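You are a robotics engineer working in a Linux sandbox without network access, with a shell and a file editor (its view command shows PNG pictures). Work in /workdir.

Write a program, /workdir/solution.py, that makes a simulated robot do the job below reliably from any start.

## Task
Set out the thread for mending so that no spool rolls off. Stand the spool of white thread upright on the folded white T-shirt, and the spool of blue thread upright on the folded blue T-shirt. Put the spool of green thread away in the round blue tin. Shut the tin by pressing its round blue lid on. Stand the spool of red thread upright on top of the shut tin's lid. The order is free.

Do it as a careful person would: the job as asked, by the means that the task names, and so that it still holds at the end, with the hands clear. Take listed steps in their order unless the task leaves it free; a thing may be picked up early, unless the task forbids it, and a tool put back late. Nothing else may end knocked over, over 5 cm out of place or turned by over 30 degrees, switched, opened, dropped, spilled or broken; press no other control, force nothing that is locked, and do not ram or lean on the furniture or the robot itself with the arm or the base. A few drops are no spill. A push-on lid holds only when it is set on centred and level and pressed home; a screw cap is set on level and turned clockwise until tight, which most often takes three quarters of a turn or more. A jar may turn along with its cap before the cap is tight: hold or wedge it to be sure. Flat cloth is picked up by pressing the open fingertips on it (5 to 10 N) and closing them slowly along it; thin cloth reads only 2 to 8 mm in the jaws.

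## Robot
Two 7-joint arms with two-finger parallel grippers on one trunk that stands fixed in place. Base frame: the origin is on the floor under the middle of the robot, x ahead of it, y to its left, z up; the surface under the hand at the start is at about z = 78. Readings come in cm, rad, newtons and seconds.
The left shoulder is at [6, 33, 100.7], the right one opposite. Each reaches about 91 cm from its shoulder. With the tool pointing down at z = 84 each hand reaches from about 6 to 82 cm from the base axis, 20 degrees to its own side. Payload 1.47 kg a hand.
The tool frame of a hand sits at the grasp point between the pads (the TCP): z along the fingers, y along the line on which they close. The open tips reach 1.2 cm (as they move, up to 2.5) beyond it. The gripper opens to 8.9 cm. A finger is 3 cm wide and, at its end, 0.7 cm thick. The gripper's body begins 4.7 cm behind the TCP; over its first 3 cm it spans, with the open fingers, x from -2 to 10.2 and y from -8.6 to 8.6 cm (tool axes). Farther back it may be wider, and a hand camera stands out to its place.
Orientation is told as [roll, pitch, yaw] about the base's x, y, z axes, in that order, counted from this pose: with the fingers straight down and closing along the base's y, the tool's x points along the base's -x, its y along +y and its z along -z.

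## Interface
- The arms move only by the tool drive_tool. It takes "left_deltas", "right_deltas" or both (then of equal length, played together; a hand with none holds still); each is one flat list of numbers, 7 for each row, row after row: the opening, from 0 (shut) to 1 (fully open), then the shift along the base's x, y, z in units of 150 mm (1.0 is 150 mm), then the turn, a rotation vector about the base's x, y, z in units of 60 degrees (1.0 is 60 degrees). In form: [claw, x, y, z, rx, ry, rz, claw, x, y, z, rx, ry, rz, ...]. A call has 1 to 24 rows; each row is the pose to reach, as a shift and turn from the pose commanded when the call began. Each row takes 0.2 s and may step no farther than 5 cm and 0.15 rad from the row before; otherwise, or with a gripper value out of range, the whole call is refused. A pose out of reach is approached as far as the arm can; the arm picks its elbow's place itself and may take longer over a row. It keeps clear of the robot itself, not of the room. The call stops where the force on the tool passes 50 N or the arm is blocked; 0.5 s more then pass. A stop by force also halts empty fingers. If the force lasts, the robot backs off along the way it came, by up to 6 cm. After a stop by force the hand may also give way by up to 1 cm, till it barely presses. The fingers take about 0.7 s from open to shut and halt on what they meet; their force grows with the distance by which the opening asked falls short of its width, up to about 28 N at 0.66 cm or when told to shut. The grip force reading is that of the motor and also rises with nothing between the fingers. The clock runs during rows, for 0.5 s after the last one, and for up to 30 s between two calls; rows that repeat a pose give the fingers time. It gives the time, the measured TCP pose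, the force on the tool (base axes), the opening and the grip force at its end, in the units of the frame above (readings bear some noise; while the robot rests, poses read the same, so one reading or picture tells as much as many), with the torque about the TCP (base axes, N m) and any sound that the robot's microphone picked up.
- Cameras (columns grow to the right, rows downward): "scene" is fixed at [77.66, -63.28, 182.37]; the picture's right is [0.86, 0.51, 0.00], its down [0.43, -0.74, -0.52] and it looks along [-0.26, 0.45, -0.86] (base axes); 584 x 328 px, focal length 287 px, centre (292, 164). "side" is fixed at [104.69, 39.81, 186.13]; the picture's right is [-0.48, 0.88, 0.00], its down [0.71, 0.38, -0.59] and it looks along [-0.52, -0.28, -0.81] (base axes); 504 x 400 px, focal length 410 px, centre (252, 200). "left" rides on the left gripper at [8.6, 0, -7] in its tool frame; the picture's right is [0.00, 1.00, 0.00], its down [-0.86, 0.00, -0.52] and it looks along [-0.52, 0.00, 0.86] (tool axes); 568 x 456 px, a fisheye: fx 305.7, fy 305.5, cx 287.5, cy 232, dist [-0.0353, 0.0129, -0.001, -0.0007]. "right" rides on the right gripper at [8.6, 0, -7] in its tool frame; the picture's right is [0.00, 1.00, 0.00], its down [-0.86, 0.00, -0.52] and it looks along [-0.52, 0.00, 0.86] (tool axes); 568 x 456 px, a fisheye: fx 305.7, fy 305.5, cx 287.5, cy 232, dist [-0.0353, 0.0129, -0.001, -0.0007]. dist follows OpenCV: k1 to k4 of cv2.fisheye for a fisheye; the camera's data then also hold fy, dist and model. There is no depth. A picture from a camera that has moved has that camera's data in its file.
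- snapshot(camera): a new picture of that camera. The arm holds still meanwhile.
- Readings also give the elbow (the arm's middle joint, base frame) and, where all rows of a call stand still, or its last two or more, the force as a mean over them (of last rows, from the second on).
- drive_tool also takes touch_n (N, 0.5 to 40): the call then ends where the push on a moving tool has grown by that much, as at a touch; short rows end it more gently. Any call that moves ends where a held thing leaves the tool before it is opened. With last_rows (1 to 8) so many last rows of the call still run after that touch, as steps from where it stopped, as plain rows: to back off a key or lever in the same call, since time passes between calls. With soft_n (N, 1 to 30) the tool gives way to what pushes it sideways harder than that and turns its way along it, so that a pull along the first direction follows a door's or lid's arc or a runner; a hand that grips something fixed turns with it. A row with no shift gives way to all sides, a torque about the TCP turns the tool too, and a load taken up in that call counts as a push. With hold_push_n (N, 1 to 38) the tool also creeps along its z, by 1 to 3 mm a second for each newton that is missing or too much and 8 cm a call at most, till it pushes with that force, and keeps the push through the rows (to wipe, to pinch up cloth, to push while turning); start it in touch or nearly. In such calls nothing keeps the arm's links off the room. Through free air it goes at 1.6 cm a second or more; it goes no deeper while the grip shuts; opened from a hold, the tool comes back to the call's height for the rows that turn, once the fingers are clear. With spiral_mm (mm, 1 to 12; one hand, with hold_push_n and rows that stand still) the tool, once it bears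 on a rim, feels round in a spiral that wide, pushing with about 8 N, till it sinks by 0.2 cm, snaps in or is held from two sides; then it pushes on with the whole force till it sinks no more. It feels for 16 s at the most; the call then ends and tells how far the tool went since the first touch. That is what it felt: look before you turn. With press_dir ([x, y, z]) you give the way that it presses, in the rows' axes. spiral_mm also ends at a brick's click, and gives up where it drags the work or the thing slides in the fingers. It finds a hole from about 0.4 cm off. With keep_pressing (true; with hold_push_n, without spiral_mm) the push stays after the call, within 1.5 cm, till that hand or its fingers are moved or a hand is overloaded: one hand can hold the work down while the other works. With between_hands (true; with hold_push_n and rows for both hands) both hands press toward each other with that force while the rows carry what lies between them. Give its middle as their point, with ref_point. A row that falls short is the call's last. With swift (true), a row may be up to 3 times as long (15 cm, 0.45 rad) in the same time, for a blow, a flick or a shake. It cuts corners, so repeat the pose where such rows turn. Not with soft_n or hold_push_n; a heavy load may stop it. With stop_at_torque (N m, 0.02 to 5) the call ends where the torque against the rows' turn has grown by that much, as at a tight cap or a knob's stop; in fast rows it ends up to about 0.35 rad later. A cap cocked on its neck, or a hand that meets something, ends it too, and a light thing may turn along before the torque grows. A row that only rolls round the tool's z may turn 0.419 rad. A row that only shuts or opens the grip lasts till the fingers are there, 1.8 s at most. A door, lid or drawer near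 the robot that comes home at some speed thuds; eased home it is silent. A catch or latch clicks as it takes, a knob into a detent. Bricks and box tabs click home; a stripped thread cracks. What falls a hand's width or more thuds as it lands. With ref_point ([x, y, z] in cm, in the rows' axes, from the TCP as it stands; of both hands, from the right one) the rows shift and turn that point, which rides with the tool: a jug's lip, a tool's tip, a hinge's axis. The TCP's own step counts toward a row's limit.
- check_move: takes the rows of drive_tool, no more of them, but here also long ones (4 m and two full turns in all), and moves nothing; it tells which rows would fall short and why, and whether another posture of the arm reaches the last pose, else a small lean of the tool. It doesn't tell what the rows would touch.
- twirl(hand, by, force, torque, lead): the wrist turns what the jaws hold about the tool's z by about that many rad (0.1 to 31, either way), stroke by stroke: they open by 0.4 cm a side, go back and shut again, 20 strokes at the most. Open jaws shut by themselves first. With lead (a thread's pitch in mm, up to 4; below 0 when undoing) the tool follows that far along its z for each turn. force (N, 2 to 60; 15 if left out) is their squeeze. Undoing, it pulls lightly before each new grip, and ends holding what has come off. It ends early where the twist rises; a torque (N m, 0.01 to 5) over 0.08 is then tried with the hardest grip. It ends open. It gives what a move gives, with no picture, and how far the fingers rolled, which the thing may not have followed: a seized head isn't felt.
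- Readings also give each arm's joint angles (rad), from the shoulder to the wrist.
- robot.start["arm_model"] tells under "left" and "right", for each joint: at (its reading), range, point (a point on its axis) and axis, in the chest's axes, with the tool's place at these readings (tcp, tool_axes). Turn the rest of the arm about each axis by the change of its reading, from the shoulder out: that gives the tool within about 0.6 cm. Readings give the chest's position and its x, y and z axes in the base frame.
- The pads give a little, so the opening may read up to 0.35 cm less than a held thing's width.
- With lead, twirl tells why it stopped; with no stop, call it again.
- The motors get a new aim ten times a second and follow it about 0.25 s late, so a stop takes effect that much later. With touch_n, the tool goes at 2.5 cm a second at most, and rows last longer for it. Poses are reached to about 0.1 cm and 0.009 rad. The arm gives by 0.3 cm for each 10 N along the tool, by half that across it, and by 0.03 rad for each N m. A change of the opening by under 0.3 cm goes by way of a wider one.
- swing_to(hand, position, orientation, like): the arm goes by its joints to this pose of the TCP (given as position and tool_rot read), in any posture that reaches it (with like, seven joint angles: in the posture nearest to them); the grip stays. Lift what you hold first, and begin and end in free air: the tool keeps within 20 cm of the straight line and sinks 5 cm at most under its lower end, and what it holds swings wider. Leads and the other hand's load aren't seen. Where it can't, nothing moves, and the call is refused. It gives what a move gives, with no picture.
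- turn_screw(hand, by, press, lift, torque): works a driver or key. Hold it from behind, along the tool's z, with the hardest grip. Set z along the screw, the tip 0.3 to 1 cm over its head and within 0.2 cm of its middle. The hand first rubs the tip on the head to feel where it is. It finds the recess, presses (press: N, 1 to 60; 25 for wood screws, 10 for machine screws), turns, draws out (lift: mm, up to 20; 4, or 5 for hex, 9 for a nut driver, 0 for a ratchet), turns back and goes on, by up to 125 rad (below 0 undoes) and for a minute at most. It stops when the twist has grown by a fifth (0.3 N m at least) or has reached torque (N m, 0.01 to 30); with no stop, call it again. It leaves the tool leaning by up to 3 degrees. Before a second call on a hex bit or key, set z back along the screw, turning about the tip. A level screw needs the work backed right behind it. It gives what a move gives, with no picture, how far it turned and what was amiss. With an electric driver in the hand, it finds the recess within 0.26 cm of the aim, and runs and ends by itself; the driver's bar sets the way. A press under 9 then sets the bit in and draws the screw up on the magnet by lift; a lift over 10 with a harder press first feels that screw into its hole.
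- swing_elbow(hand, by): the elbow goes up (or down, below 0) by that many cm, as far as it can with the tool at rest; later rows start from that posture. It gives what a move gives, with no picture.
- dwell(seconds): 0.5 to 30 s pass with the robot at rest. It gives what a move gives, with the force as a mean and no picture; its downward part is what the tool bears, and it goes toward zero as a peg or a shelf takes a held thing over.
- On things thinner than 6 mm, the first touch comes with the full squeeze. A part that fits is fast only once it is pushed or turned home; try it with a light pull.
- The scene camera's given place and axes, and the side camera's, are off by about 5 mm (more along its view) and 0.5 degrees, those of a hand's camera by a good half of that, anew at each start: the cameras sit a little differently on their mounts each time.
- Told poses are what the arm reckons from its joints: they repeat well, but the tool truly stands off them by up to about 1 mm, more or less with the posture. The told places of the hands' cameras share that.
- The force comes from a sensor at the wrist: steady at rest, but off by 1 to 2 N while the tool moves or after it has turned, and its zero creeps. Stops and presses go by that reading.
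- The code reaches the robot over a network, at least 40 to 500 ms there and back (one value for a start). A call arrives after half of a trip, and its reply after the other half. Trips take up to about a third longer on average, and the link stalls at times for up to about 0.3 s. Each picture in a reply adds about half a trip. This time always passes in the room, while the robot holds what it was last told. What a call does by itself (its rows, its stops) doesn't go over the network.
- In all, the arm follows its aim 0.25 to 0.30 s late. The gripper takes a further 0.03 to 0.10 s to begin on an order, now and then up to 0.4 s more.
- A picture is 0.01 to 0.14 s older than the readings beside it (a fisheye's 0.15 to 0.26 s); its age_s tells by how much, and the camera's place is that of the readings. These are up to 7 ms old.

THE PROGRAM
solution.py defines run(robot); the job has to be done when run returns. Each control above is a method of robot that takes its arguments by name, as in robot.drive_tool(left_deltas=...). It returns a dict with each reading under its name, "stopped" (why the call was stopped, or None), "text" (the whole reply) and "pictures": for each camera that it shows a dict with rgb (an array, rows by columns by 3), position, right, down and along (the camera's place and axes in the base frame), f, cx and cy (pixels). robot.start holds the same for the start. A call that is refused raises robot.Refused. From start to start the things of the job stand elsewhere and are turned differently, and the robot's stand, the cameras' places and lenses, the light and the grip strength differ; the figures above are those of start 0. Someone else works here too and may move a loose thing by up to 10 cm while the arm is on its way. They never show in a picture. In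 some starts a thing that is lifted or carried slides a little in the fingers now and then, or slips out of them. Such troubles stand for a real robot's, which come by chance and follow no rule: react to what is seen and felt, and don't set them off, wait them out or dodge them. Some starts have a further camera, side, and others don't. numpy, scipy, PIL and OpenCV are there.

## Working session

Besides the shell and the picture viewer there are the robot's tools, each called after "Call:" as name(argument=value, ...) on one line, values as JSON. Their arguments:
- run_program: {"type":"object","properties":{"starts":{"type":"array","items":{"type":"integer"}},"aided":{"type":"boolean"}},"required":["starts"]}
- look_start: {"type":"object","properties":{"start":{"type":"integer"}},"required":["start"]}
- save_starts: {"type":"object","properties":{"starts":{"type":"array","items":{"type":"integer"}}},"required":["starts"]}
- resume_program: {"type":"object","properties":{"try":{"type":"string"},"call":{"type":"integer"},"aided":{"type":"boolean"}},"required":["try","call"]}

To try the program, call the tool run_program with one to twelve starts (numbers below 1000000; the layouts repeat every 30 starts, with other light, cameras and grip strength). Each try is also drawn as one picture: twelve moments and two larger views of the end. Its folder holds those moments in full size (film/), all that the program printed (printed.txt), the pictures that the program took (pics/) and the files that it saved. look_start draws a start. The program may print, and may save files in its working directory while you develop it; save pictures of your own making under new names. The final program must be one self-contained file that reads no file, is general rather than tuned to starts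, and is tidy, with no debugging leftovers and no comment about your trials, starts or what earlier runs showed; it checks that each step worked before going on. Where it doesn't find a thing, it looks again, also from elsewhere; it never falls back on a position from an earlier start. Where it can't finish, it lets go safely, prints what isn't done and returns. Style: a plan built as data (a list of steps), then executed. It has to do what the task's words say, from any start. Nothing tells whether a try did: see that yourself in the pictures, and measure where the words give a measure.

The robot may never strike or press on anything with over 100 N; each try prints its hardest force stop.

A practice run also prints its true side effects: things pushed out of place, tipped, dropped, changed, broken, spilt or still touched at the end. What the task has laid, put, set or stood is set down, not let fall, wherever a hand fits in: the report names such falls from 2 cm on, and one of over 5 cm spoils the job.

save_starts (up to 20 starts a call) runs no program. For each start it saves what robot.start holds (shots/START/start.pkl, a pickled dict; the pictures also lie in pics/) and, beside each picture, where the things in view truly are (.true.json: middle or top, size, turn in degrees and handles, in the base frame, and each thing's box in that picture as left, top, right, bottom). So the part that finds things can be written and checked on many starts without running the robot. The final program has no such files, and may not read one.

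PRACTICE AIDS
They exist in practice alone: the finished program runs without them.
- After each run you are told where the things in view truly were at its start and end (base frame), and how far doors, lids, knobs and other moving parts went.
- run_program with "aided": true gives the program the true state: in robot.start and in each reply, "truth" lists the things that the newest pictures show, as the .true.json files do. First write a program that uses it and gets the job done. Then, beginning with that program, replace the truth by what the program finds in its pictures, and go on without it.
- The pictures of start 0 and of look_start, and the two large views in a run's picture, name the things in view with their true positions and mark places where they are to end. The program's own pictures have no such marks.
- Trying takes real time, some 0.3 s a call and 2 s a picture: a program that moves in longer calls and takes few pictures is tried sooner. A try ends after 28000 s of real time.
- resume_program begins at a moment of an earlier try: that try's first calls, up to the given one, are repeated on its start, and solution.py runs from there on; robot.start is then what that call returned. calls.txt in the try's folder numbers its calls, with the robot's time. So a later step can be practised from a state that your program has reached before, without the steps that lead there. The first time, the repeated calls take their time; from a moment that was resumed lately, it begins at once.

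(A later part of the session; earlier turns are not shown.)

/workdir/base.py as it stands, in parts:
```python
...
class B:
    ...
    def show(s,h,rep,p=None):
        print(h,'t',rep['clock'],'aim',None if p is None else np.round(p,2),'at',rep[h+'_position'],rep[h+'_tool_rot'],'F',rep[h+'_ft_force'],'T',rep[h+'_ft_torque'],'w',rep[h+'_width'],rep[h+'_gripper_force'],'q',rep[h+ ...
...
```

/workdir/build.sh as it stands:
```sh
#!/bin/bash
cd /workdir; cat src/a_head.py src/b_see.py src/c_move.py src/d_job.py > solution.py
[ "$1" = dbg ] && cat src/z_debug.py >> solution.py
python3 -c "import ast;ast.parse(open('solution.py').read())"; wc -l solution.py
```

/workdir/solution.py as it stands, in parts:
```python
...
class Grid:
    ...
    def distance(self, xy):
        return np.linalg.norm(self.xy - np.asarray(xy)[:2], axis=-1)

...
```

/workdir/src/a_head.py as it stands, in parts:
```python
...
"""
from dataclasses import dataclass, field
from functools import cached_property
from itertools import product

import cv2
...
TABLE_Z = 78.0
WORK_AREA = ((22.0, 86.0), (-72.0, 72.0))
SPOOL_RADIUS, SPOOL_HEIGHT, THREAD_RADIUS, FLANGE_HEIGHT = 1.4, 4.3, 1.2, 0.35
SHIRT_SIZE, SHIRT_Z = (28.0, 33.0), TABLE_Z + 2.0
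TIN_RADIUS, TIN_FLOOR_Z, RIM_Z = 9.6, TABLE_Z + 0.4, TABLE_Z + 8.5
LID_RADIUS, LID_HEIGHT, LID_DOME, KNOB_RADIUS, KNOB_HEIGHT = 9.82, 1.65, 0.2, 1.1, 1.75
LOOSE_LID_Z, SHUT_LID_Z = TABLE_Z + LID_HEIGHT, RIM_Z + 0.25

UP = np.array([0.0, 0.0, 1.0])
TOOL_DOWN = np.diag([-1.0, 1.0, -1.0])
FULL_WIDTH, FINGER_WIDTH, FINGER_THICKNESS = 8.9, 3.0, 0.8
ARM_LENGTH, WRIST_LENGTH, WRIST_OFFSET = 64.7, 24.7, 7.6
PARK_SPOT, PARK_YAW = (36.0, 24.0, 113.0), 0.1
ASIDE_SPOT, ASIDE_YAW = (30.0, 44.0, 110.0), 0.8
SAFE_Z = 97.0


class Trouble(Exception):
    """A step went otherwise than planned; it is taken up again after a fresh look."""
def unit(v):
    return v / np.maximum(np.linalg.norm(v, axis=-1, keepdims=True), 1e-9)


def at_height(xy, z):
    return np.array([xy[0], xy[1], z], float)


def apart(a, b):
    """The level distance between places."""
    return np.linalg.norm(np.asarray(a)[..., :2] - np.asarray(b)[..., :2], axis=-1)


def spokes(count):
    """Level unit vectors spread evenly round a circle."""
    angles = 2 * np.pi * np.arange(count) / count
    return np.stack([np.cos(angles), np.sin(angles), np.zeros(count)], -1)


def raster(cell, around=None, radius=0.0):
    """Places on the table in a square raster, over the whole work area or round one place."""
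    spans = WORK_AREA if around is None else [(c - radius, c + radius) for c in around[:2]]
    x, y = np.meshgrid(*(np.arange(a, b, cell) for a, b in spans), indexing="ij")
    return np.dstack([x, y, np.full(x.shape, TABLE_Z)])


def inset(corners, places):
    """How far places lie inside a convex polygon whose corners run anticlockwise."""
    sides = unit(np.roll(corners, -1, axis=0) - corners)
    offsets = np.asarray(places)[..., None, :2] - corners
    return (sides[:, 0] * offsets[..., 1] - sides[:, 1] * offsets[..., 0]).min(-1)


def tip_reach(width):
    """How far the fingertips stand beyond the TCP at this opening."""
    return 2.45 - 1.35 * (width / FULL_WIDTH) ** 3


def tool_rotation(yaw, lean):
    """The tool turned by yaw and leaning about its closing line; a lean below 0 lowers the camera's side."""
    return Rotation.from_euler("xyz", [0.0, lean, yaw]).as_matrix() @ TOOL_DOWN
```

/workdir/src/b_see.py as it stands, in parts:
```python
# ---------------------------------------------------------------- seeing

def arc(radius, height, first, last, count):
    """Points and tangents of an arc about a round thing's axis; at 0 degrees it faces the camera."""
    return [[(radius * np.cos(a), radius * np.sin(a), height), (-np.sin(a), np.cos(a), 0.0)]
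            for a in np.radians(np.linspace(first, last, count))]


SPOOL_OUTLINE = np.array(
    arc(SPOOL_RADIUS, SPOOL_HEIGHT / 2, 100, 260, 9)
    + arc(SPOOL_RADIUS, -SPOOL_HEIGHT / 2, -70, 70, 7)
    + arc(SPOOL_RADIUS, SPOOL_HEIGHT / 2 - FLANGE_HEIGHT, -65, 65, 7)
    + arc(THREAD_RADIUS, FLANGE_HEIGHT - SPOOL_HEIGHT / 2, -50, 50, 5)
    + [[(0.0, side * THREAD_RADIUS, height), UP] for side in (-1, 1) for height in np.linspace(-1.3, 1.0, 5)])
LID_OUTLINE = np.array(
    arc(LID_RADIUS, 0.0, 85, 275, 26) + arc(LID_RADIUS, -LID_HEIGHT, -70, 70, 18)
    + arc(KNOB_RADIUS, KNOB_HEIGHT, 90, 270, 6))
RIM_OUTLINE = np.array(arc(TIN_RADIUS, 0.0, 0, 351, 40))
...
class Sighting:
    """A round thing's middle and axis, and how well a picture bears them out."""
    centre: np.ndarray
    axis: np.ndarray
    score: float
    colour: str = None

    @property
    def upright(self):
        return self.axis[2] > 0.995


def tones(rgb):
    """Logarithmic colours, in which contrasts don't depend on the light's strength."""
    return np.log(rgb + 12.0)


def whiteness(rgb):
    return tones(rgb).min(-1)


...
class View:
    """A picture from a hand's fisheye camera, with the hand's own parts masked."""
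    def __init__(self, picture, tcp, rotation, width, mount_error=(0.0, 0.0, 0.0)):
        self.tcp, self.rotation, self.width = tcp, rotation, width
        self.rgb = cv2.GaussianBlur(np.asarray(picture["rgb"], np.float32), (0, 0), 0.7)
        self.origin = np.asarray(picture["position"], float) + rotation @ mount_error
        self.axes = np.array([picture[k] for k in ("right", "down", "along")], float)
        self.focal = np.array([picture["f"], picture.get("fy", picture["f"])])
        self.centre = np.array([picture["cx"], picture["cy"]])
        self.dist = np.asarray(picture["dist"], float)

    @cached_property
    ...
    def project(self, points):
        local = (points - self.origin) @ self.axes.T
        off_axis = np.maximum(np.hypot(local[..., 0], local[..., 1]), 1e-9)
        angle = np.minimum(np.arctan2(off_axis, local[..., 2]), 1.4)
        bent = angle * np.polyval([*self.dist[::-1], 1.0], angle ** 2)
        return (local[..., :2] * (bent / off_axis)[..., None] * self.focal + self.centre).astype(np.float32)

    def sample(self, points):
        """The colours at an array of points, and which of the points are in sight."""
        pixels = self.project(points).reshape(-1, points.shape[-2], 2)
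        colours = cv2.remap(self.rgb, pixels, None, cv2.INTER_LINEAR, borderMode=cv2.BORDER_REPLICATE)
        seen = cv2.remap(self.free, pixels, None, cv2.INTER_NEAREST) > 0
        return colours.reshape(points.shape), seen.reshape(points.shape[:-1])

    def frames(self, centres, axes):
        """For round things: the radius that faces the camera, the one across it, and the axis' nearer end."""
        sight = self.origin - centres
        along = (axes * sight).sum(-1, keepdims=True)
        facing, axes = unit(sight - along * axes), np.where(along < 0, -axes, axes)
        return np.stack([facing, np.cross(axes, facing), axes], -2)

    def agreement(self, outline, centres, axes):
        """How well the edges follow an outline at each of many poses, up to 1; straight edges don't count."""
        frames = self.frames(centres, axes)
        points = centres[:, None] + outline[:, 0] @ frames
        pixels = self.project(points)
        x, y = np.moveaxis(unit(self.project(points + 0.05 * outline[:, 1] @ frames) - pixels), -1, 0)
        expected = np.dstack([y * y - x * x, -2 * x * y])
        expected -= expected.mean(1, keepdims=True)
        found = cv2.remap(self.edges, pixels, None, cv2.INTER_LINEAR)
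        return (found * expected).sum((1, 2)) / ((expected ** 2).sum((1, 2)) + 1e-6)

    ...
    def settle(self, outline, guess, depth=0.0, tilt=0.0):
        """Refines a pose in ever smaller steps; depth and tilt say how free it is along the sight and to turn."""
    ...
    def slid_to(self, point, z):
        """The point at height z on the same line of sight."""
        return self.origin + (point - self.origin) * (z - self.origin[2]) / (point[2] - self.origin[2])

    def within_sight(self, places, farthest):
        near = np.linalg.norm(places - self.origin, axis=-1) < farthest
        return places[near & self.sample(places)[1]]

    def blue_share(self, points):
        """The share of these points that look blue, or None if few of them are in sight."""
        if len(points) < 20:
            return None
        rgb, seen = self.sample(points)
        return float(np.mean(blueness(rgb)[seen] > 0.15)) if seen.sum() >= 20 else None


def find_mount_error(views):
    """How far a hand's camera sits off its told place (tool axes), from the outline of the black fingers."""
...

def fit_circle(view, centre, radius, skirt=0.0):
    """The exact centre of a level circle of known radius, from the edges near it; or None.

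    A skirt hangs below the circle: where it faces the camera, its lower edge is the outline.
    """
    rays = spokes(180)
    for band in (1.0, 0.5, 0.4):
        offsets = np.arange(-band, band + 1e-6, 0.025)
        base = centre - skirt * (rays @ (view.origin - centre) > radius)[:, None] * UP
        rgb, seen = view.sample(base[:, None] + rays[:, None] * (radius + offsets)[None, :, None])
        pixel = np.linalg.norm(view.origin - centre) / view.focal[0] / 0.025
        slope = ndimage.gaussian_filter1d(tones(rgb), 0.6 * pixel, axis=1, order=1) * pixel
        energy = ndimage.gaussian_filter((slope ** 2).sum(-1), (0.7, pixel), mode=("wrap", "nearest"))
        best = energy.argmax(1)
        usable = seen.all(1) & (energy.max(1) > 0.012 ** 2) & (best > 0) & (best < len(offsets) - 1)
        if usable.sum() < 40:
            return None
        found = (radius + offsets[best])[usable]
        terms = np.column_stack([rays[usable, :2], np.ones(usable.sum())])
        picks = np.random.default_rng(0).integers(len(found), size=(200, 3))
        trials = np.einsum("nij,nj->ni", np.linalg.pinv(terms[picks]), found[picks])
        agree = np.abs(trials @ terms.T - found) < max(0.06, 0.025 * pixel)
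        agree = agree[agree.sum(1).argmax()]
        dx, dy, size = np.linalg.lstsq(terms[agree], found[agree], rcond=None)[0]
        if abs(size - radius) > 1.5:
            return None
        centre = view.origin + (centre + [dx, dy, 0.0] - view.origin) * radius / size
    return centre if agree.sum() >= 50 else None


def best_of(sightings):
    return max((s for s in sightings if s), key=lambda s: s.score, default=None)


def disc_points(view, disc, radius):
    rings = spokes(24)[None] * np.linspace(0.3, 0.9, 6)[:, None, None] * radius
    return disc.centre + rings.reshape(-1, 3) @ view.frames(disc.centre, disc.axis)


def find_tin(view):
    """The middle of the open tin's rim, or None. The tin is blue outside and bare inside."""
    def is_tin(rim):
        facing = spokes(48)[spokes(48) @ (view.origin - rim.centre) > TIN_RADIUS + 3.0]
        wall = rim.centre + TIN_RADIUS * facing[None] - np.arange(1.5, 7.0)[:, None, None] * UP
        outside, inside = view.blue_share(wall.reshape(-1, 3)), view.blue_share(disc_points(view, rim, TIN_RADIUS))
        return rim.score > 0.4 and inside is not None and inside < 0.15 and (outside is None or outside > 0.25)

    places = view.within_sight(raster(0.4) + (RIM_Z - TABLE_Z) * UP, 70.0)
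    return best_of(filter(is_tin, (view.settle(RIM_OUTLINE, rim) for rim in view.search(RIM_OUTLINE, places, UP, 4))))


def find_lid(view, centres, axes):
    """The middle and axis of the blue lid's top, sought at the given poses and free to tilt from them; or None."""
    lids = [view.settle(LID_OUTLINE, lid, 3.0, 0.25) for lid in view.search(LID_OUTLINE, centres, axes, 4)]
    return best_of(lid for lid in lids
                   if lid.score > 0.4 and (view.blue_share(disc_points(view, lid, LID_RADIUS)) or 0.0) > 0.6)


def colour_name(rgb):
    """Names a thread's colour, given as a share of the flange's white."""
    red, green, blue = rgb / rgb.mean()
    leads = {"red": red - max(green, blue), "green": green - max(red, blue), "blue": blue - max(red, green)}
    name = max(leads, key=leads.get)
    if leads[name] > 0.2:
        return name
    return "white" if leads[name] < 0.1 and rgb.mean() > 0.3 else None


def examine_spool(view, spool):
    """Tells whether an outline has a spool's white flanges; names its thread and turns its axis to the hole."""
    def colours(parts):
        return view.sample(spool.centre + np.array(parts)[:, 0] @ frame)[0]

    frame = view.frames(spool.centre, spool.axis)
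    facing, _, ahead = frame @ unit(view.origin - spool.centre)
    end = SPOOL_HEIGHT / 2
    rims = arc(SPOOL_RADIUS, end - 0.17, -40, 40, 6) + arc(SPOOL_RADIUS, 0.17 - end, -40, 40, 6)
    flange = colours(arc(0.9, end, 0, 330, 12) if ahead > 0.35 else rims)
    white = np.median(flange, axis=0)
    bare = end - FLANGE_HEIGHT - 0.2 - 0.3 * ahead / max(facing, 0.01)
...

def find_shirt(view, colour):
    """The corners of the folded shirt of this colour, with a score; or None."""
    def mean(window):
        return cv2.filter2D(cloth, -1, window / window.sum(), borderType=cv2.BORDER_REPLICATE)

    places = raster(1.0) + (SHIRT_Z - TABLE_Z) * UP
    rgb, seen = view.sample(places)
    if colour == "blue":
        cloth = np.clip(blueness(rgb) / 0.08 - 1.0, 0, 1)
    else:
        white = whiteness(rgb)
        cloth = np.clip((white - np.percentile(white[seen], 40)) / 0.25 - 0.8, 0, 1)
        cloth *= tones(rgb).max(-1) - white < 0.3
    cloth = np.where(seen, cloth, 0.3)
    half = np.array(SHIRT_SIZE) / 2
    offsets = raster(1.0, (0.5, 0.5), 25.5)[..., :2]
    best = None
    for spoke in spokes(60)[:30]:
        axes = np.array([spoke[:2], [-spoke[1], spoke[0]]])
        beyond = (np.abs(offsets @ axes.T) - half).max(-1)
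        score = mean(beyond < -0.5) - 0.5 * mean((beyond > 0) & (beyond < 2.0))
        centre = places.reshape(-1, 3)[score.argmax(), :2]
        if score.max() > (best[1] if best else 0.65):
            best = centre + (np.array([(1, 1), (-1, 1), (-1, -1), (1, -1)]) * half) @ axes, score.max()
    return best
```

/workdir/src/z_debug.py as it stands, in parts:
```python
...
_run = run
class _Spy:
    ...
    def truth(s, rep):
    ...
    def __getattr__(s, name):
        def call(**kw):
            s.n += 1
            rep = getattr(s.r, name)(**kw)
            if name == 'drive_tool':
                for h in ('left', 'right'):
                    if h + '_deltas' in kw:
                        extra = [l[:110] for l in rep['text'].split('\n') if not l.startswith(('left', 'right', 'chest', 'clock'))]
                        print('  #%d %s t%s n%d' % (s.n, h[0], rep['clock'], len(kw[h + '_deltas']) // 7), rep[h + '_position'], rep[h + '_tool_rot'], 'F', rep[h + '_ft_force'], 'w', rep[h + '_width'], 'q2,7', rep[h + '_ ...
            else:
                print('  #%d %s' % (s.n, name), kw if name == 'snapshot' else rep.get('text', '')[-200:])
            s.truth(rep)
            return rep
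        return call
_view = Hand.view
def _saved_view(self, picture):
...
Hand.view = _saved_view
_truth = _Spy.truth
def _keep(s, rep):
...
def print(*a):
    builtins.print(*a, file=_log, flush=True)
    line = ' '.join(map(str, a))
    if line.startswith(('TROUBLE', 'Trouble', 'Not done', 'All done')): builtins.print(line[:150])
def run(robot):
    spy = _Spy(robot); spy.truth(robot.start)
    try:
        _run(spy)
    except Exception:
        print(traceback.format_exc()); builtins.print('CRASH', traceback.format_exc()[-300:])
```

```bash
cd /workdir && python3 - <<'E'
s=open('src/b_see.py').read()
a=s.index('def find_tin(view):'); b=s.index('def find_shirt(')
s=s[:a]+'''def find_tin(view):
    """The middle of the open tin's rim, or None. The tin is blue outside and bare inside."""
    def is_tin(rim):
        facing = spokes(48)[spokes(48) @ (view.origin - rim.centre) > TIN_RADIUS + 3.0]
        wall = rim.centre + TIN_RADIUS * facing[None] - np.arange(1.5, 7.0)[:, None, None] * UP
        outside, inside = view.blue_share(wall.reshape(-1, 3)), view.blue_share(disc_points(view, rim, TIN_RADIUS))
        return rim.score > 0.48 and inside is not None and inside < 0.15 and (outside is None or outside > 0.25)

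    places = raster(0.4) + (RIM_Z - TABLE_Z) * UP
    guesses = view.search(RIM_OUTLINE, places[view.distance(places) < FAR], UP, 4)
    tin = best_of(filter(is_tin, (view.settle(RIM_OUTLINE, guess) for guess in guesses)))
    if tin and view.distance(tin.centre) < CLOSE:
        tin.centre = at_height(fit_circle(view, tin.centre, TIN_RADIUS), RIM_Z)
    return tin


def find_lid(view, centres, axes):
    """The middle and axis of the blue lid's top, sought from the given poses; or None."""
    near = view.distance(centres) < FAR
    guesses = view.search(LID_OUTLINE, centres[near], axes[near], 5)
    lid = best_of(lid for lid in (view.settle(LID_OUTLINE, guess, 3.0, 0.25) for guess in guesses)
                  if lid.score > 0.48 and (view.blue_share(disc_points(view, lid, LID_RADIUS)) or 0.0) > 0.3)
    if lid is None:
        return None
    close = view.distance(lid.centre) < CLOSE
    level = min((LOOSE_LID_Z, SHUT_LID_Z), key=lambda z: abs(z - lid.centre[2]))
    if np.arccos(lid.axis[2]) < (0.06 if close else 0.2) and abs(lid.centre[2] - level) < (0.8 if close else 1.8):
        centre = fit_circle(view, lid.centre, LID_RADIUS, LID_HEIGHT) if close else view.slid_to(lid.centre, level)
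        lid.centre, lid.axis = at_height(centre, level), UP
    return lid


def colour_name(rgb):
    """Names a thread's colour, given as a share of the flange's white."""
    red, green, blue = rgb / rgb.mean()
    leads = {"red": red - max(green, blue), "green": green - max(red, blue), "blue": blue - max(red, green)}
    name = max(leads, key=leads.get)
    if leads[name] > 0.2:
        return name
    return "white" if leads[name] < 0.1 and rgb.mean() > 0.3 else None


def examine_spool(view, spool):
    """Tells whether an outline has a spool's white flanges; names its thread and turns its axis to the hole."""
    def colours(parts):
        return view.sample(spool.centre + np.array(parts)[:, 0] @ frame)[0]

    frame = view.frames(spool.centre, spool.axis)
    side_on, _, end_on = frame @ unit(view.origin - spool.centre)
    end = SPOOL_HEIGHT / 2
    rims = arc(SPOOL_RADIUS, end - 0.17, -40, 40, 6) + arc(SPOOL_RADIUS, 0.17 - end, -40, 40, 6)
    flange = colours(arc(0.9, end, 0, 330, 12) if end_on > 0.35 else rims)
    white = np.median(flange, axis=0)
    bare = end - FLANGE_HEIGHT - 0.2 - 0.3 * end_on / max(side_on, 0.01)
    if bare > 0.5:
        thread = colours([p for height in np.linspace(-1.2, bare, 5) for p in arc(THREAD_RADIUS, height, -25, 25, 3)])
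        spool.colour = colour_name(np.median(thread, axis=0) / np.maximum(white, 1.0))
    if not spool.upright:
        middle = colours(arc(0.1, end, 0, 270, 4) + arc(0.25, end, 0, 315, 8))
        spool.axis = frame[2] if whiteness(middle).min() < whiteness(flange).min() - 0.08 else -frame[2]
    return view.white_level - whiteness(white) < 1.15 and np.ptp(tones(white)) < 0.3


def find_spools(view, floors, support, lying):
    """The spools that stand, or those that lie, over these floor points; support(places) gives floor heights."""
    rise = SPOOL_RADIUS if lying else SPOOL_HEIGHT / 2
    places = floors + rise * UP
    places = places[(view.distance(places) < FAR) & view.sample(places)[1]]
    spools = []
    for guess in view.search(SPOOL_OUTLINE, places, spokes(24)[:12, None] if lying else UP, 20 if lying else 10):
        levels = support(guess.centre + 2.5 * spokes(8)) + rise
        by_a_step = np.ptp(levels) > 1.0 and view.distance(guess.centre) < CLOSE
        spool = view.settle(SPOOL_OUTLINE, guess, 4.0 * by_a_step, 0.7 * lying)
        if by_a_step:
            z = spool.centre[2]
            z = np.clip(z, levels.min(), levels.max()) if lying else levels[np.abs(levels - z).argmin()]
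            spool.centre = view.slid_to(spool.centre, z)
        if spool.score > 0.5 and not (lying and abs(spool.axis[2]) > 0.75) and examine_spool(view, spool):
            spools.append(spool)
    return spools


'''+s[b:]
s=s.replace('''    def within_sight(self, places, farthest):
        near = np.linalg.norm(places - self.origin, axis=-1) < farthest
        return places[near & self.sample(places)[1]]
''','''    def distance(self, points):
        return np.linalg.norm(points - self.origin, axis=-1)
''')
s=s.replace('''# ---------------------------------------------------------------- seeing
''','''# ---------------------------------------------------------------- seeing

CLOSE, FAR = 28.0, 66.0

''')
# fit_circle: gives the guess back when the edges don't bear a better one out
s=s.replace('''def fit_circle(view, centre, radius, skirt=0.0):
    """The exact centre of a level circle of known radius, from the edges near it; or None.
''','''def fit_circle(view, guess, radius, skirt=0.0):
    """The exact centre of a level circle of known radius, or the guess itself if too few edges agree.
''').replace('''    rays = spokes(180)
    for band''','''    rays, centre = spokes(180), guess
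    for band''').replace('''        if usable.sum() < 40:
            return None''','''        if usable.sum() < 40:
            return guess''').replace('''        if abs(size - radius) > 1.5:
            return None''','''        if abs(size - radius) > 1.5:
            return guess''').replace("return centre if agree.sum() >= 50 else None","return centre if agree.sum() >= 50 else guess")
s=s.replace("pixel = np.linalg.norm(view.origin - centre) / view.focal[0] / 0.025","pixel = view.distance(centre) / view.focal[0] / 0.025")
s=s.replace('''        local = (points - self.origin) @ self.axes.T
        off_axis = np.maximum(np.hypot(local[..., 0], local[..., 1]), 1e-9)
        angle = np.minimum(np.arctan2(off_axis, local[..., 2]), 1.4)
        bent = angle * np.polyval([*self.dist[::-1], 1.0], angle ** 2)
        return (local[..., :2] * (bent / off_axis)[..., None] * self.focal + self.centre).astype(np.float32)
''','''        x, y, z = np.tensordot(self.axes, points - self.origin, (1, -1)).astype(np.float32)
        off_axis = np.maximum(np.sqrt(x * x + y * y), 1e-9)
        angle = np.minimum(np.arctan2(off_axis, z), 1.4)
        scale = angle * np.polyval(self.bend, angle * angle) / off_axis
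        return np.stack([x * scale * self.focal[0] + self.centre[0], y * scale * self.focal[1] + self.centre[1]], -1)
''').replace('''        self.focal = np.array([picture["f"], picture.get("fy", picture["f"])])
        self.centre = np.array([picture["cx"], picture["cy"]])
        self.dist = np.asarray(picture["dist"], float)
''','''        self.focal = np.float32([picture["f"], picture.get("fy", picture["f"])])
        self.centre = np.float32([picture["cx"], picture["cy"]])
        self.bend = np.float32([*picture["dist"][::-1], 1.0])
''')
s=s.replace('''        x, y = np.moveaxis(unit(self.project(points + 0.05 * outline[:, 1] @ frames) - pixels), -1, 0)
        expected = np.dstack([y * y - x * x, -2 * x * y])
''','''        x, y = np.moveaxis(self.project(points + 0.05 * outline[:, 1] @ frames) - pixels, -1, 0)
        expected = np.dstack([y * y - x * x, -2 * x * y]) / (x * x + y * y + 1e-9)[..., None]
''')
s=s.replace('''    cloth = np.where(seen, cloth, 0.3)
''','''    cloth = np.where(seen, cloth, 0.3)
''').replace("(best[1] if best else 0.65)","(best[1] if best else 0.62)")
s=s.replace('''    @property
    def upright(self):
        return self.axis[2] > 0.995
''','''    @property
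    def upright(self):
        return self.axis[2] > 0.9999
''')
s+='''# ---------------------------------------------------------------- what is where

class Terrain:
    """The heights of the table and the things on it, each thing widened by a margin."""
    CELL = 0.2

    def __init__(self, heights, margin):
        size = 2 * round(margin / self.CELL) + 1
        self.heights = cv2.dilate(heights, cv2.getStructuringElement(cv2.MORPH_ELLIPSE, (size, size)))

    def headroom(self, points):
        """How far the lowest of a set of points stands over what is under it."""
        cells = np.rint((points[..., :2] - np.array(WORK_AREA)[:, 0]) / self.CELL).astype(int)
        cells = np.clip(cells, 0, np.array(self.heights.shape) - 1)
        return (points[..., 2] - self.heights[cells[..., 0], cells[..., 1]]).min(-1)


class Scene:
    """What the pictures have shown of the shirts, the tin, its lid and the spools."""

    def __init__(self):
        self.shirts, self.spools, self.unnamed = {}, {}, []
        self.tin = self.lid = self.lid_place = None
        self.shut = False

    def note_shirts(self, views):
        for colour in ("white", "blue"):
            found = [shirt for shirt in (find_shirt(view, colour) for view in views) if shirt]
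            if found:
                self.shirts[colour] = max(found, key=lambda shirt: shirt[1])[0]

    def note_tin(self, views):
        """Takes the open tin's place from these views; tells whether they show it."""
        tin = best_of(find_tin(view) for view in views)
        if tin:
            self.tin = tin.centre
        return tin is not None

    def note_lid(self, views, around=None):
        """Takes the lid's pose from these views; it may lie flat, rest on the tin or lean against it."""
        floors = raster(0.5, around, 14.0).reshape(-1, 3)
        rests = [(floors, LOOSE_LID_Z, 0.0), (floors, SHUT_LID_Z, 0.0)]
        middle = np.zeros(3) if self.tin is None else self.tin
        by_tin = floors[apart(floors, middle) < 24.0]
        rests += [(by_tin, SHUT_LID_Z + 0.5, tilt) for tilt in (0.12, 0.25)]
        rests += [(by_tin, TABLE_Z + LID_RADIUS * np.sin(tilt) + LID_HEIGHT * np.cos(tilt), tilt)
                  for tilt in np.arange(0.15, 1.0, 0.13)]
        centres = np.concatenate([places + (z - TABLE_Z) * UP for places, z, _ in rests])
        axes = np.concatenate([np.cos(tilt) * UP + np.sin(tilt) * unit((places - middle) * [1, 1, 0])
                               for places, _, tilt in rests])
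        lid = best_of(find_lid(view, centres, axes) for view in views)
        if lid is None:
            return False
        self.shut = self.shut and lid.centre[2] > RIM_Z - 2.5
        if self.shut:
            lid.centre, lid.axis = at_height(lid.centre, SHUT_LID_Z), UP
            self.tin = at_height(lid.centre, RIM_Z)
        self.lid = lid
        if self.lid_lies_flat:
            self.lid_place = lid.centre
        return True

    def note_spools(self, views, wanted, around=None):
        """Takes the spools' poses from these views and gives the colours seen; a wanted one may also lie."""
        def seek(lying):
            return [s for view in views for s in find_spools(view, floors, self.support, lying) if self.credible(s)]

        floors = raster(0.4, around, 16.0)
        floors[..., 2] = self.support(floors)
        found = seek(lying=False)
        if not {spool.colour for spool in found if spool.score > 0.74}.issuperset(wanted):
            found += seek(lying=True)
        named, unnamed = {}, []
        for spool in sorted(found, key=lambda s: (s.colour is None, -s.score)):
            if any(apart(spool.centre, other.centre) < 2.4 for other in [*named.values(), *unnamed]):
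                continue
            if spool.colour is None:
                unnamed.append(spool)
            elif not (spool.colour == "green" and self.shut):
                named.setdefault(spool.colour, spool)
        self.spools.update(named)
        if around is None:
            self.unnamed = unnamed
        self.unnamed = [s for s in self.unnamed if all(apart(s.centre, n.centre) > 2.4 for n in named.values())]
        return set(named)

    def credible(self, spool):
        """White things abound, so a white spool needs a clearer outline, except on the plain white shirt."""
        if self.lid and apart(spool.centre, self.lid.centre) < 2.0:
            return False
        if spool.colour not in ("white", None):
            return spool.score > (0.55 if spool.upright else 0.62)
        if "white" in self.shirts and inset(self.shirts["white"], spool.centre) > 1.5:
            return spool.score > (0.52 if spool.upright else 0.6)
        return spool.score > (0.67 if spool.upright else 0.72)

    @property
    def lid_lies_flat(self):
        return self.lid.upright and self.lid.centre[2] < RIM_Z - 2.5

    def support(self, places, with_lid=True):
        """The heights of the surfaces on which a spool would rest at these places."""
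        heights = np.full(places.shape[:-1], TABLE_Z, np.float32)
        for corners in self.shirts.values():
            heights[inset(corners, places) > -0.5] = SHIRT_Z
        if self.tin is not None:
            heights[apart(places, self.tin) < TIN_RADIUS] = TIN_FLOOR_Z
        if self.lid and with_lid:
            offsets = (places - self.lid.centre)[..., :2]
            rises = -offsets @ self.lid.axis[:2] / self.lid.axis[2]
            under = np.hypot(apart(places, self.lid.centre), rises) < LID_RADIUS + 0.1
            heights[under] = (self.lid.centre[2] + LID_DOME + rises)[under]
        return heights

    def heights(self, without=None, surveyed_to=0.0):
        """A raster of the heights that a hand has to clear. Behind the tin and at the sides anything may stand."""
        places = raster(Terrain.CELL)
        heights = self.support(places, with_lid=without != "lid")
        posts = [(spool.centre + along * spool.axis, SPOOL_RADIUS, SPOOL_HEIGHT / 2 if spool.upright else SPOOL_RADIUS)
                 for spool in [*self.spools.values(), *self.unnamed] if without is None or spool.colour != without
                 for along in ([0.0] if spool.upright else [-1.2, 0.0, 1.2])]
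        if self.lid and without != "lid":
            posts.append((self.lid.centre + KNOB_HEIGHT * self.lid.axis, KNOB_RADIUS + 0.1, 0.0))
        tops = [(apart(places, centre) < radius, centre[2] + rise) for centre, radius, rise in posts]
        if self.tin is not None:
            tops.append((np.abs(apart(places, self.tin) - TIN_RADIUS + 0.1) < 0.35, RIM_Z))
            tops.append((places[..., 0] > max(self.tin[0] + 15.0, surveyed_to), TABLE_Z + 14.0))
        for cells, z in tops:
            heights[cells] = np.maximum(heights[cells], z)
        heights[:, [0, -1]] = SAFE_Z
        return heights

    def places_for(self, target):
        """Where on a target a spool's foot may be set."""
        if target == "lid":
            return list(self.lid.centre + LID_DOME * UP + 3.7 * spokes(12))
        if target == "tin":
            return [at_height(self.tin, TIN_FLOOR_Z)]
        return [at_height(self.shirts[target].mean(0), SHIRT_Z)]

    def free_places(self, spool):
        """Flat, open places between and on the shirts, the roomiest first."""
        places = raster(4.0).reshape(-1, 3)
        rings = self.support(places[:, None] + np.concatenate([5.0 * spokes(8), [UP]]))
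        places[:, 2] = rings[:, -1]
        hull = cv2.convexHull(np.concatenate([*self.shirts.values()]).astype(np.float32))[:, 0]
        things = [(other.centre, SPOOL_HEIGHT / 2) for other in [*self.spools.values(), *self.unnamed]
                  if other is not spool] + [(self.tin, TIN_RADIUS), (self.lid.centre, LID_RADIUS - 2.0)]
        room = np.min([apart(places, centre) - radius for centre, radius in things], axis=0)
        merit = np.minimum(room, 12.0) - 0.1 * apart(places, spool.centre)
        usable = (np.ptp(rings, axis=1) < 0.1) & (inset(hull, places) > 6.0) & (room > 4.0)
        return list(places[usable][np.argsort(-merit[usable])])

    def is_on(self, target, spool):
        """Whether a spool is in the tin, or stands well inside the edge of a shirt or of the shut lid."""
        if target == "tin":
            return apart(spool.centre, self.tin) < TIN_RADIUS and spool.centre[2] < RIM_Z
        if target == "lid":
            return self.shut and spool.upright and apart(spool.centre, self.lid.centre) < LID_RADIUS - 2.5
        return spool.upright and inset(self.shirts[target], spool.centre) > 3.0


'''
open('src/b_see.py','w').write(s)
E
cat > src/c_move.py <<'E'
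# ---------------------------------------------------------------- moving

class Pose(NamedTuple):
    """A TCP position with the tool's yaw and its lean about the closing line."""
    position: np.ndarray
    yaw: float
    lean: float = 0.0

    @property
    def rotation(self):
        return tool_rotation(self.yaw, self.lean)

    def raised(self, by):
        return self._replace(position=self.position + by * UP)

    def at_z(self, z):
        return self.raised(z - self.position[2])


@cache
def hand_outline(width):
    """Points on the fingers, their links, the camera and the wrist, in the tool's axes."""
    tip, outer = tip_reach(width), width / 2 + FINGER_THICKNESS
    profile = [(width / 2, tip), (outer, tip), (outer + 0.2, 0.3), (outer + 1.0, -1.8), (outer + 2.4, -3.3), (7.4, -4.7)]
    points = [(x, side * y, z) for a, b in zip(profile, profile[1:]) for y, z in np.linspace(a, b, 4)
              for x in np.linspace(-1.5, 1.5, 4) for side in (-1, 1)]
    points += product((-2.0, 0.0, 2.0), np.linspace(-7.4, 7.4, 15), [-4.7])
    points += product(np.linspace(3.0, 10.2, 8), np.linspace(-4.0, 4.0, 7), [-5.7])
    points += [(5.0 * x, 5.0 * y, z) for x, y, _ in spokes(16) for z in np.arange(-8.0, -28.0, -2.5)]
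    return np.array(points)


class Hand:
    """One arm with its gripper and camera."""

    def __init__(self, robot, name, readings):
        self.robot, self.name, self.readings = robot, name, readings
        self.side = 1.0 if name == "left" else -1.0
        self.shoulder = np.add(readings["chest position"], readings["arm_model"][name]["point"][0])
        self.yaw_aim = readings[f"{name}_tool_rot"][2]
        self.opening = FULL_WIDTH
        self.grip = None
        self.sounds = ""
        self.mount_error = None
        self.first_view = View(readings["pictures"][name], self.position, self.rotation, self.width)

    @property
    def position(self):
        return np.array(self.readings[f"{self.name}_position"], float)

    @property
    def rotation(self):
        return Rotation.from_euler("xyz", self.readings[f"{self.name}_tool_rot"]).as_matrix() @ TOOL_DOWN

    @property
    def pose(self):
        (_, across_x, _), (_, across_y, _), (camera_z, _, fingers_z) = self.rotation
        yaw = self.yaw_aim + wrapped(np.arctan2(-across_x, across_y) - self.yaw_aim)
        return Pose(self.position, yaw, np.arctan2(camera_z, -fingers_z))

    @property
    def width(self):
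        return self.readings[f"{self.name}_width"]

    @property
    def push(self):
        """The upward force on the tool."""
        return self.readings[f"{self.name}_ft_force"][2]

    def yaw_at(self, place, turn=LEAST_TURN):
        """The yaw at which the last joint, over this place, is wound by so much."""
        return np.arctan2(place[1] - self.shoulder[1], place[0] - self.shoulder[0]) + self.side * turn

    def turn_for(self, place, yaw):
        """How far the last joint has to be wound for this yaw over this place."""
        return self.side * (yaw - self.yaw_at(place, 0.0)) % (2 * np.pi)

    def spare_reach(self, pose):
        """By how much the arm could stretch farther at this pose."""
        back = -pose.rotation[:, 2]
        to_wrist = pose.position + WRIST_LENGTH * back - self.shoulder
        along = to_wrist @ back
        return ARM_LENGTH - np.hypot(along, np.linalg.norm(to_wrist - along * back) - WRIST_OFFSET)

    def reaches(self, pose):
        """Whether the arm reaches this pose and can come down to it from above."""
        return self.spare_reach(pose.at_z(max(pose.position[2] + 6.0, RIM_Z + 6.0))) > 0.5

    def capped(self, pose):
        """The pose, lowered as far as the arm's reach demands."""
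        while pose.position[2] > RIM_Z and self.spare_reach(pose) < 0.4:
            pose = pose.raised(-0.5)
        return pose

    def look(self):
        picture = self.robot.snapshot(camera=self.name)["pictures"][self.name]
        shot = picture, self.position, self.rotation, self.width
        if self.mount_error is None:
            self.mount_error = find_mount_error([self.first_view, View(*shot)])
        return View(*shot, self.mount_error)

    def drive(self, rows, **options):
        """Plays rows of (shift, rotation vector); gives the reason if the call was stopped."""
        claw = self.opening / FULL_WIDTH
        flat = [float(x) for shift, turn in rows for x in (claw, *(shift / 15.0), *(turn / (np.pi / 3)))]
        reply = self.robot.drive_tool(**{f"{self.name}_deltas": flat}, **options)
        self.readings.update(reply)
        self.sounds += " ".join(line for line in reply["text"].splitlines() if line.startswith("heard"))
        return reply["stopped"]

    def hold_still(self, rows=2, **options):
        return self.drive([(np.zeros(3), np.zeros(3))] * rows, **options)

    def follow(self, poses, step, **options):
        """Goes through poses in straight lines; gives the reason if stopped."""
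        path = [np.hstack(self.pose)]
        for goal in map(np.hstack, poses):
            change = goal - path[-1]
            count = max(np.linalg.norm(change[:3]) / step, np.linalg.norm(change[3:]) / 0.11, 1.0)
            path += list(np.linspace(path[-1], goal, int(np.ceil(count)) + 1)[1:])
        path = np.array(path[1:] + path[-1:])
        for part in np.array_split(path, int(np.ceil(len(path) / 24))):
            position, rotation = self.position, self.rotation
            if np.linalg.norm(part[0, :3] - position) > step + 1.0:
                return "the arm fell short"
            self.yaw_aim = part[len(part) // 2, 3]
            rows = [(row[:3] - position, Rotation.from_matrix(tool_rotation(*row[3:]) @ rotation.T).as_rotvec())
                    for row in part]
            stopped = self.drive(rows, **options)
            if stopped:
                return stopped
        return None

    def move(self, *poses, step=1.5):
        """Like follow, but it is a Trouble not to arrive."""
        stopped = self.follow(poses, step)
        if not stopped and np.linalg.norm(self.position - poses[-1].position) > 0.3:
            stopped = self.follow(poses[-1:], 1.0)
        if stopped or np.linalg.norm(self.position - poses[-1].position) > 0.8:
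            raise Trouble(f"the {self.name} hand didn't arrive ({stopped or 'it fell short'})")

    def feel_to(self, pose, step=0.5, force=3.0):
        """Goes slowly to a pose and tells whether it touched something on the way."""
        return self.follow([pose], step, touch_n=force) is not None

    def sink_to(self, pose):
        """Goes slowly to a pose; it is a Trouble to touch anything."""
        if np.linalg.norm(self.position - pose.position) > 0.3 and self.feel_to(pose):
            self.check_grip()
            raise Trouble(f"something is in the {self.name} hand's way")

    def travel(self, goal, heights, margin, step):
        """Crosses to above a pose, no higher than it takes for hand and load to clear the heights by a margin."""
        outline = hand_outline(round(max(self.width, self.opening), 1))
        if self.grip:
            outline = np.concatenate([outline, self.grip.load])
        start, end = np.hstack(self.pose), np.hstack(goal)
        count = max(apart(start, end) / step, np.linalg.norm((end - start)[3:]) / 0.11, 1.0)
        poses = [Pose(row[:3], *row[3:]) for row in np.linspace(start, end, int(np.ceil(count)) + 1)]
        places = np.array([pose.position for pose in poses])
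        needed = places[:, 2] + margin - Terrain(heights, 2.0).headroom(
            np.array([pose.position + outline @ pose.rotation.T for pose in poses]))
        arriving = apart(places, end) < TIN_RADIUS
        needed[arriving] = np.maximum.accumulate(needed[arriving])
        levels = np.maximum((needed - apart(places[:, None], places)).max(1), places[:, 2])
        poses = [self.capped(pose.at_z(z)) for pose, z in zip(poses, levels)]
        if poses[0].position[2] > start[2] + 0.3:
            self.move(poses[0], step=1.2)
            self.check_grip()
        self.move(*poses[1:], step=1.25 * step)
        self.check_grip()

    def set_opening(self, opening):
        self.opening = opening
        if self.hold_still():
            self.hold_still()

    def check_grip(self):
        if self.grip and abs(self.width - self.grip.span) > 0.65:
            raise Trouble(f"the {self.name} hand doesn't hold the {self.grip.thing} (any more)")

    def go_high(self, spot, yaw):
        """Rises and goes to a high spot, given as for the left hand."""
        pose = Pose(np.multiply(spot, [1.0, self.side, 1.0]), self.side * yaw)
        if np.linalg.norm(self.position - pose.position) > 1.0:
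            if self.position[2] < SAFE_Z - 1.0:
                self.move(self.capped(self.pose.at_z(SAFE_Z)))
            self.opening = FULL_WIDTH
            self.move(pose, step=3.8)


E
cat > src/d_job.py <<'E'
# ---------------------------------------------------------------- choosing grips

@dataclass
class Grip:
    """A way to take hold of a thing, with what is needed to carry it and set it down."""
    thing: str
    pose: Pose
    opening: float
    span: float
    centre: np.ndarray
    body: np.ndarray
    upright: bool = True
    tipping: float = 0.0
    heading: float = None
    cost: float = 0.0

    @property
    def load(self):
        """Points on the held thing, in the tool's axes."""
        return (self.body - self.pose.position) @ self.pose.rotation

    def put_pose(self, centre, yaw):
        """The tool's pose that brings the thing's middle to this point, tipped as planned."""
        lean = self.pose.lean + self.tipping
        offset = (self.centre - self.pose.position) @ self.pose.rotation
        return Pose(centre - tool_rotation(yaw, lean) @ offset, yaw, lean)


def body_points(thing, radii, levels):
    """Rings of points about a round thing's axis."""
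    across = unit(np.cross(thing.axis, [0.6, 0.8, 0.001]))
    rays = spokes(32)[:, :2] @ [across, np.cross(thing.axis, across)]
    return np.concatenate([thing.centre + r * rays + level * thing.axis for r, level in product(radii, levels)])


def lowest_tcp(lean):
    """The TCP's height over a surface at which the shut fingertips just clear it."""
    return 0.3 + tip_reach(0.0) * np.cos(lean) + FINGER_WIDTH / 2 * abs(np.sin(lean))


def spool_grips(hand, spool, stand, any_end):
    """Groups of grips on a spool that differ only in yaw or opening; stand says whether it is to end upright."""
    def grip(tcp, yaw, lean, opening, span=2.6, **more):
        return Grip(f"{spool.colour} spool", Pose(tcp, yaw, lean), opening, span, spool.centre, body, stand, **more)

    body = body_points(spool, [SPOOL_RADIUS], [-SPOOL_HEIGHT / 2, 0.0, SPOOL_HEIGHT / 2])
    if spool.upright:
        foot = spool.centre - SPOOL_HEIGHT / 2 * UP
        for lean, shallow in product(REACHING_LEANS, (0.0, 0.7, 1.4)):
            yield [grip(foot + (lowest_tcp(lean) + 0.2 + shallow) * UP, hand.yaw_at(foot, turn), lean, opening,
                        cost=0.3 * shallow - lean + 0.2 * (turn - LEAST_TURN) - 0.03 * opening)
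                   for turn in HANDY_TURNS for opening in (4.4, 5.2, 6.0)]
        return
    floor = spool.centre - SPOOL_RADIUS * UP
    hole_yaw = np.arctan2(-spool.axis[1], -spool.axis[0])
    for quarter in range(4):
        turn = hand.turn_for(floor, hole_yaw + quarter * np.pi / 2)
        if not LEAST_TURN <= turn <= MOST_TURN:
            continue
        yaw = hand.yaw_at(floor, turn)
        camera_side = tool_rotation(yaw, 0.0)[:, 0]
        slope = np.arcsin(spool.axis[2] * (spool.axis @ camera_side))
        if stand and (quarter == 0 or quarter == 2 and any_end) and slope > -0.15:
            tcp = floor + 1.7 * camera_side + (lowest_tcp(RAISING_LEAN) + 1.7 * slope) * UP
            yield [grip(tcp, yaw, RAISING_LEAN, opening, tipping=np.pi / 2 - slope, heading=0.0, cost=-0.03 * opening)
                   for opening in (4.4, 5.2, 6.0)]
        if not stand:
            span = SPOOL_HEIGHT if quarter % 2 else 2.6
            for lean, shift in product((0.0, -0.3, 0.3, -0.5), (0.0, 0.8, -0.8)):
                tcp = floor + shift * camera_side + (lowest_tcp(lean) + abs(slope)) * UP
                yield [grip(tcp + np.tan(lean) * -1.4 * camera_side, yaw, lean, span + gap, span, tipping=-slope,
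                            heading=quarter * np.pi / 2, cost=abs(lean) + 0.3 * abs(shift) - 0.03 * gap)
                       for gap in (1.6, 2.4, 3.2)]


def knob_grip(lid, yaw, lean, tilt=0.0):
    """A grip on the knob of a lid that is tilted by so much about the closing line."""
    tcp = lid.centre + lowest_tcp(lean - tilt) * lid.axis
    tcp += np.tan(tilt - lean) * 1.8 * tool_rotation(yaw, tilt)[:, 0]
    body = body_points(lid, np.linspace(1.0, LID_RADIUS, 6), [-LID_HEIGHT])
    return Grip("lid", Pose(tcp, yaw, lean), 5.2, 2 * KNOB_RADIUS, lid.centre, body, tipping=-tilt)


class Chooser:
    """Picks the grips and set-downs that leave the hand most room."""
    MARGINS = (0.2, 0.4, 0.6, 0.8, 1.2)

    def __init__(self, scene, name, thing):
        heights = scene.heights(without=name, surveyed_to=thing.centre[0] + 8.0)
        self.terrains = [Terrain(heights, margin) for margin in self.MARGINS]

    def room(self, hand, pose, opening):
        """The widest margin that the hand keeps at a pose, or -inf if it is out of reach or touches."""
        if not hand.reaches(pose):
            return -np.inf
        points = pose.position + hand_outline(opening) @ pose.rotation.T
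        return max((margin for margin, terrain in zip(self.MARGINS, self.terrains) if terrain.headroom(points) > 0.1),
                   default=-np.inf)

    def best_grip(self, hand, grips):
        """The best of these grips, as (merit, grip)."""
        return max(((min(self.room(hand, g.pose, g.opening), (g.opening - g.span) / 2) - g.cost, g) for g in grips),
                   key=itemgetter(0))

    def best_put(self, hand, grip, places):
        """The best pose for setting a spool down at one of the places, as (merit, pose)."""
        options = [(-np.inf, None)]
        for rank, place in enumerate(places):
            centre = place + (SPOOL_HEIGHT / 2 if grip.upright else SPOOL_RADIUS) * UP
            for turn in HANDY_TURNS[::2]:
                pose = grip.put_pose(centre, hand.yaw_at(place, turn))
                awkward = turn - LEAST_TURN if grip.heading is None else abs(
                    wrapped(turn - SIDEWAYS_TURN - hand.side * grip.heading, np.pi))
                options.append((self.room(hand, pose, grip.span + RELEASE_GAP) - 0.4 * awkward - 0.02 * rank, pose))
        return max(options, key=itemgetter(0))

    def best_move(self, hands, spool, places_for, stand, any_end):
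        """The best (hand, grip, places) for taking a spool to the places that places_for(hand) gives; or None."""
        best, best_merit = None, -np.inf
        for hand in hands:
            places = places_for(hand)
            stretch = 0.01 * max((apart(hand.shoulder, place) for place in [spool.centre, *places[:1]]))
            for grips in spool_grips(hand, spool, stand, any_end):
                merit, grip = self.best_grip(hand, grips)
                if merit - stretch > best_merit:
                    merit += 0.5 * (self.best_put(hand, grip, places)[0] - self.MARGINS[-1]) - stretch
                    if merit > best_merit:
                        best, best_merit = (hand, grip, places), merit
        return best


# ---------------------------------------------------------------- the job

class Job:
    """Carries out the plan's steps and keeps track of which of them hold."""

    def __init__(self, robot):
        readings = dict(robot.start)
        self.hands = [Hand(robot, name, readings) for name in ("left", "right")]
        self.scene = Scene()
        self.done = set()
        self.in_sight = set()
        self.last_seen = {}

    # -------- looking

    def survey(self):
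        """Frees the hands, looks over the table, and takes back the steps that no longer hold."""
        scene = self.scene
        self.free_hands()
        views = [hand.look() for hand in self.hands]
        others = list(product(OTHER_OUTLOOKS, self.hands))
        while not self.note_fixtures(views):
            if not others:
                raise Trouble("the tin, its lid or a shirt is nowhere to be seen")
            outlook, hand = others.pop(0)
            self.use(hand).go_high(*outlook)
            views.append(hand.look())
        self.in_sight = scene.note_spools(views, COLOURS - self.done)
        for step in PLAN:
            spool = scene.spools.get(step.name)
            if spool and step.name not in self.in_sight | self.done:
                self.last_seen.setdefault(step.name, scene.spools.pop(step.name).centre)
            elif step.name in self.in_sight and not scene.is_on(step.target, spool):
                self.done -= {step.name, "check"}
        if not scene.shut:
            self.done -= {"lid", "check"}

    def note_fixtures(self, views):
        """Notes shirts, tin and lid; tells whether the places of all are known. The lid may hide the tin."""
        scene = self.scene
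        scene.note_shirts(views)
        tin_seen = not scene.shut and scene.note_tin(views)
        if not scene.note_lid(views):
            return False
        return len(scene.shirts) == 2 and (tin_seen or scene.tin is not None and not scene.lid_lies_flat)

    def look_over(self, place):
        """A close picture of a place, by the nearer hand."""
        hand = self.use(min(self.hands, key=lambda hand: apart(hand.shoulder, place)))
        hand.opening = FULL_WIDTH
        pose = Pose(at_height(place, TABLE_Z + 14.0), hand.yaw_at(place))
        while not hand.reaches(pose):
            pose = pose._replace(position=pose.position + unit((hand.shoulder - place) * [1, 1, 0]))
        self.travel(hand, pose)
        return hand.look()

    def search(self, colour):
        """Looks closely from spot to spot till it finds a spool, beginning where it is likeliest."""
        scene = self.scene
        likely = [self.last_seen.pop(colour)] if colour in self.last_seen else []
        likely += [spool.centre for spool in scene.unnamed]
        spots = [at_height(corners.mean(0), TABLE_Z) for corners in scene.shirts.values()] + [scene.tin]
        spots += [at_height((scene.tin[0] + x, y), TABLE_Z) for x, y in product((-11, 11), range(-54, 55, 18))]
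        first = (likely + spots)[0]
        for spot in likely + sorted(spots, key=lambda spot: (spot[1] * first[1] < 0, apart(spot, first))):
            if colour in scene.note_spools([self.look_over(spot)], {colour}, spot):
                return
        raise Trouble(f"the {colour} spool is nowhere to be seen")

    def sees_spool(self, view, colour, place):
        """Tells whether a close view shows the spool near this place; if not, its pose is forgotten."""
        if colour in self.scene.note_spools([view], {colour}, place):
            return True
        self.scene.spools.pop(colour, None)
        self.last_seen[colour] = place
        self.done -= {colour, "check"}
        return False

    # -------- handling

    def use(self, hand):
        """Moves the other hand out of this one's way."""
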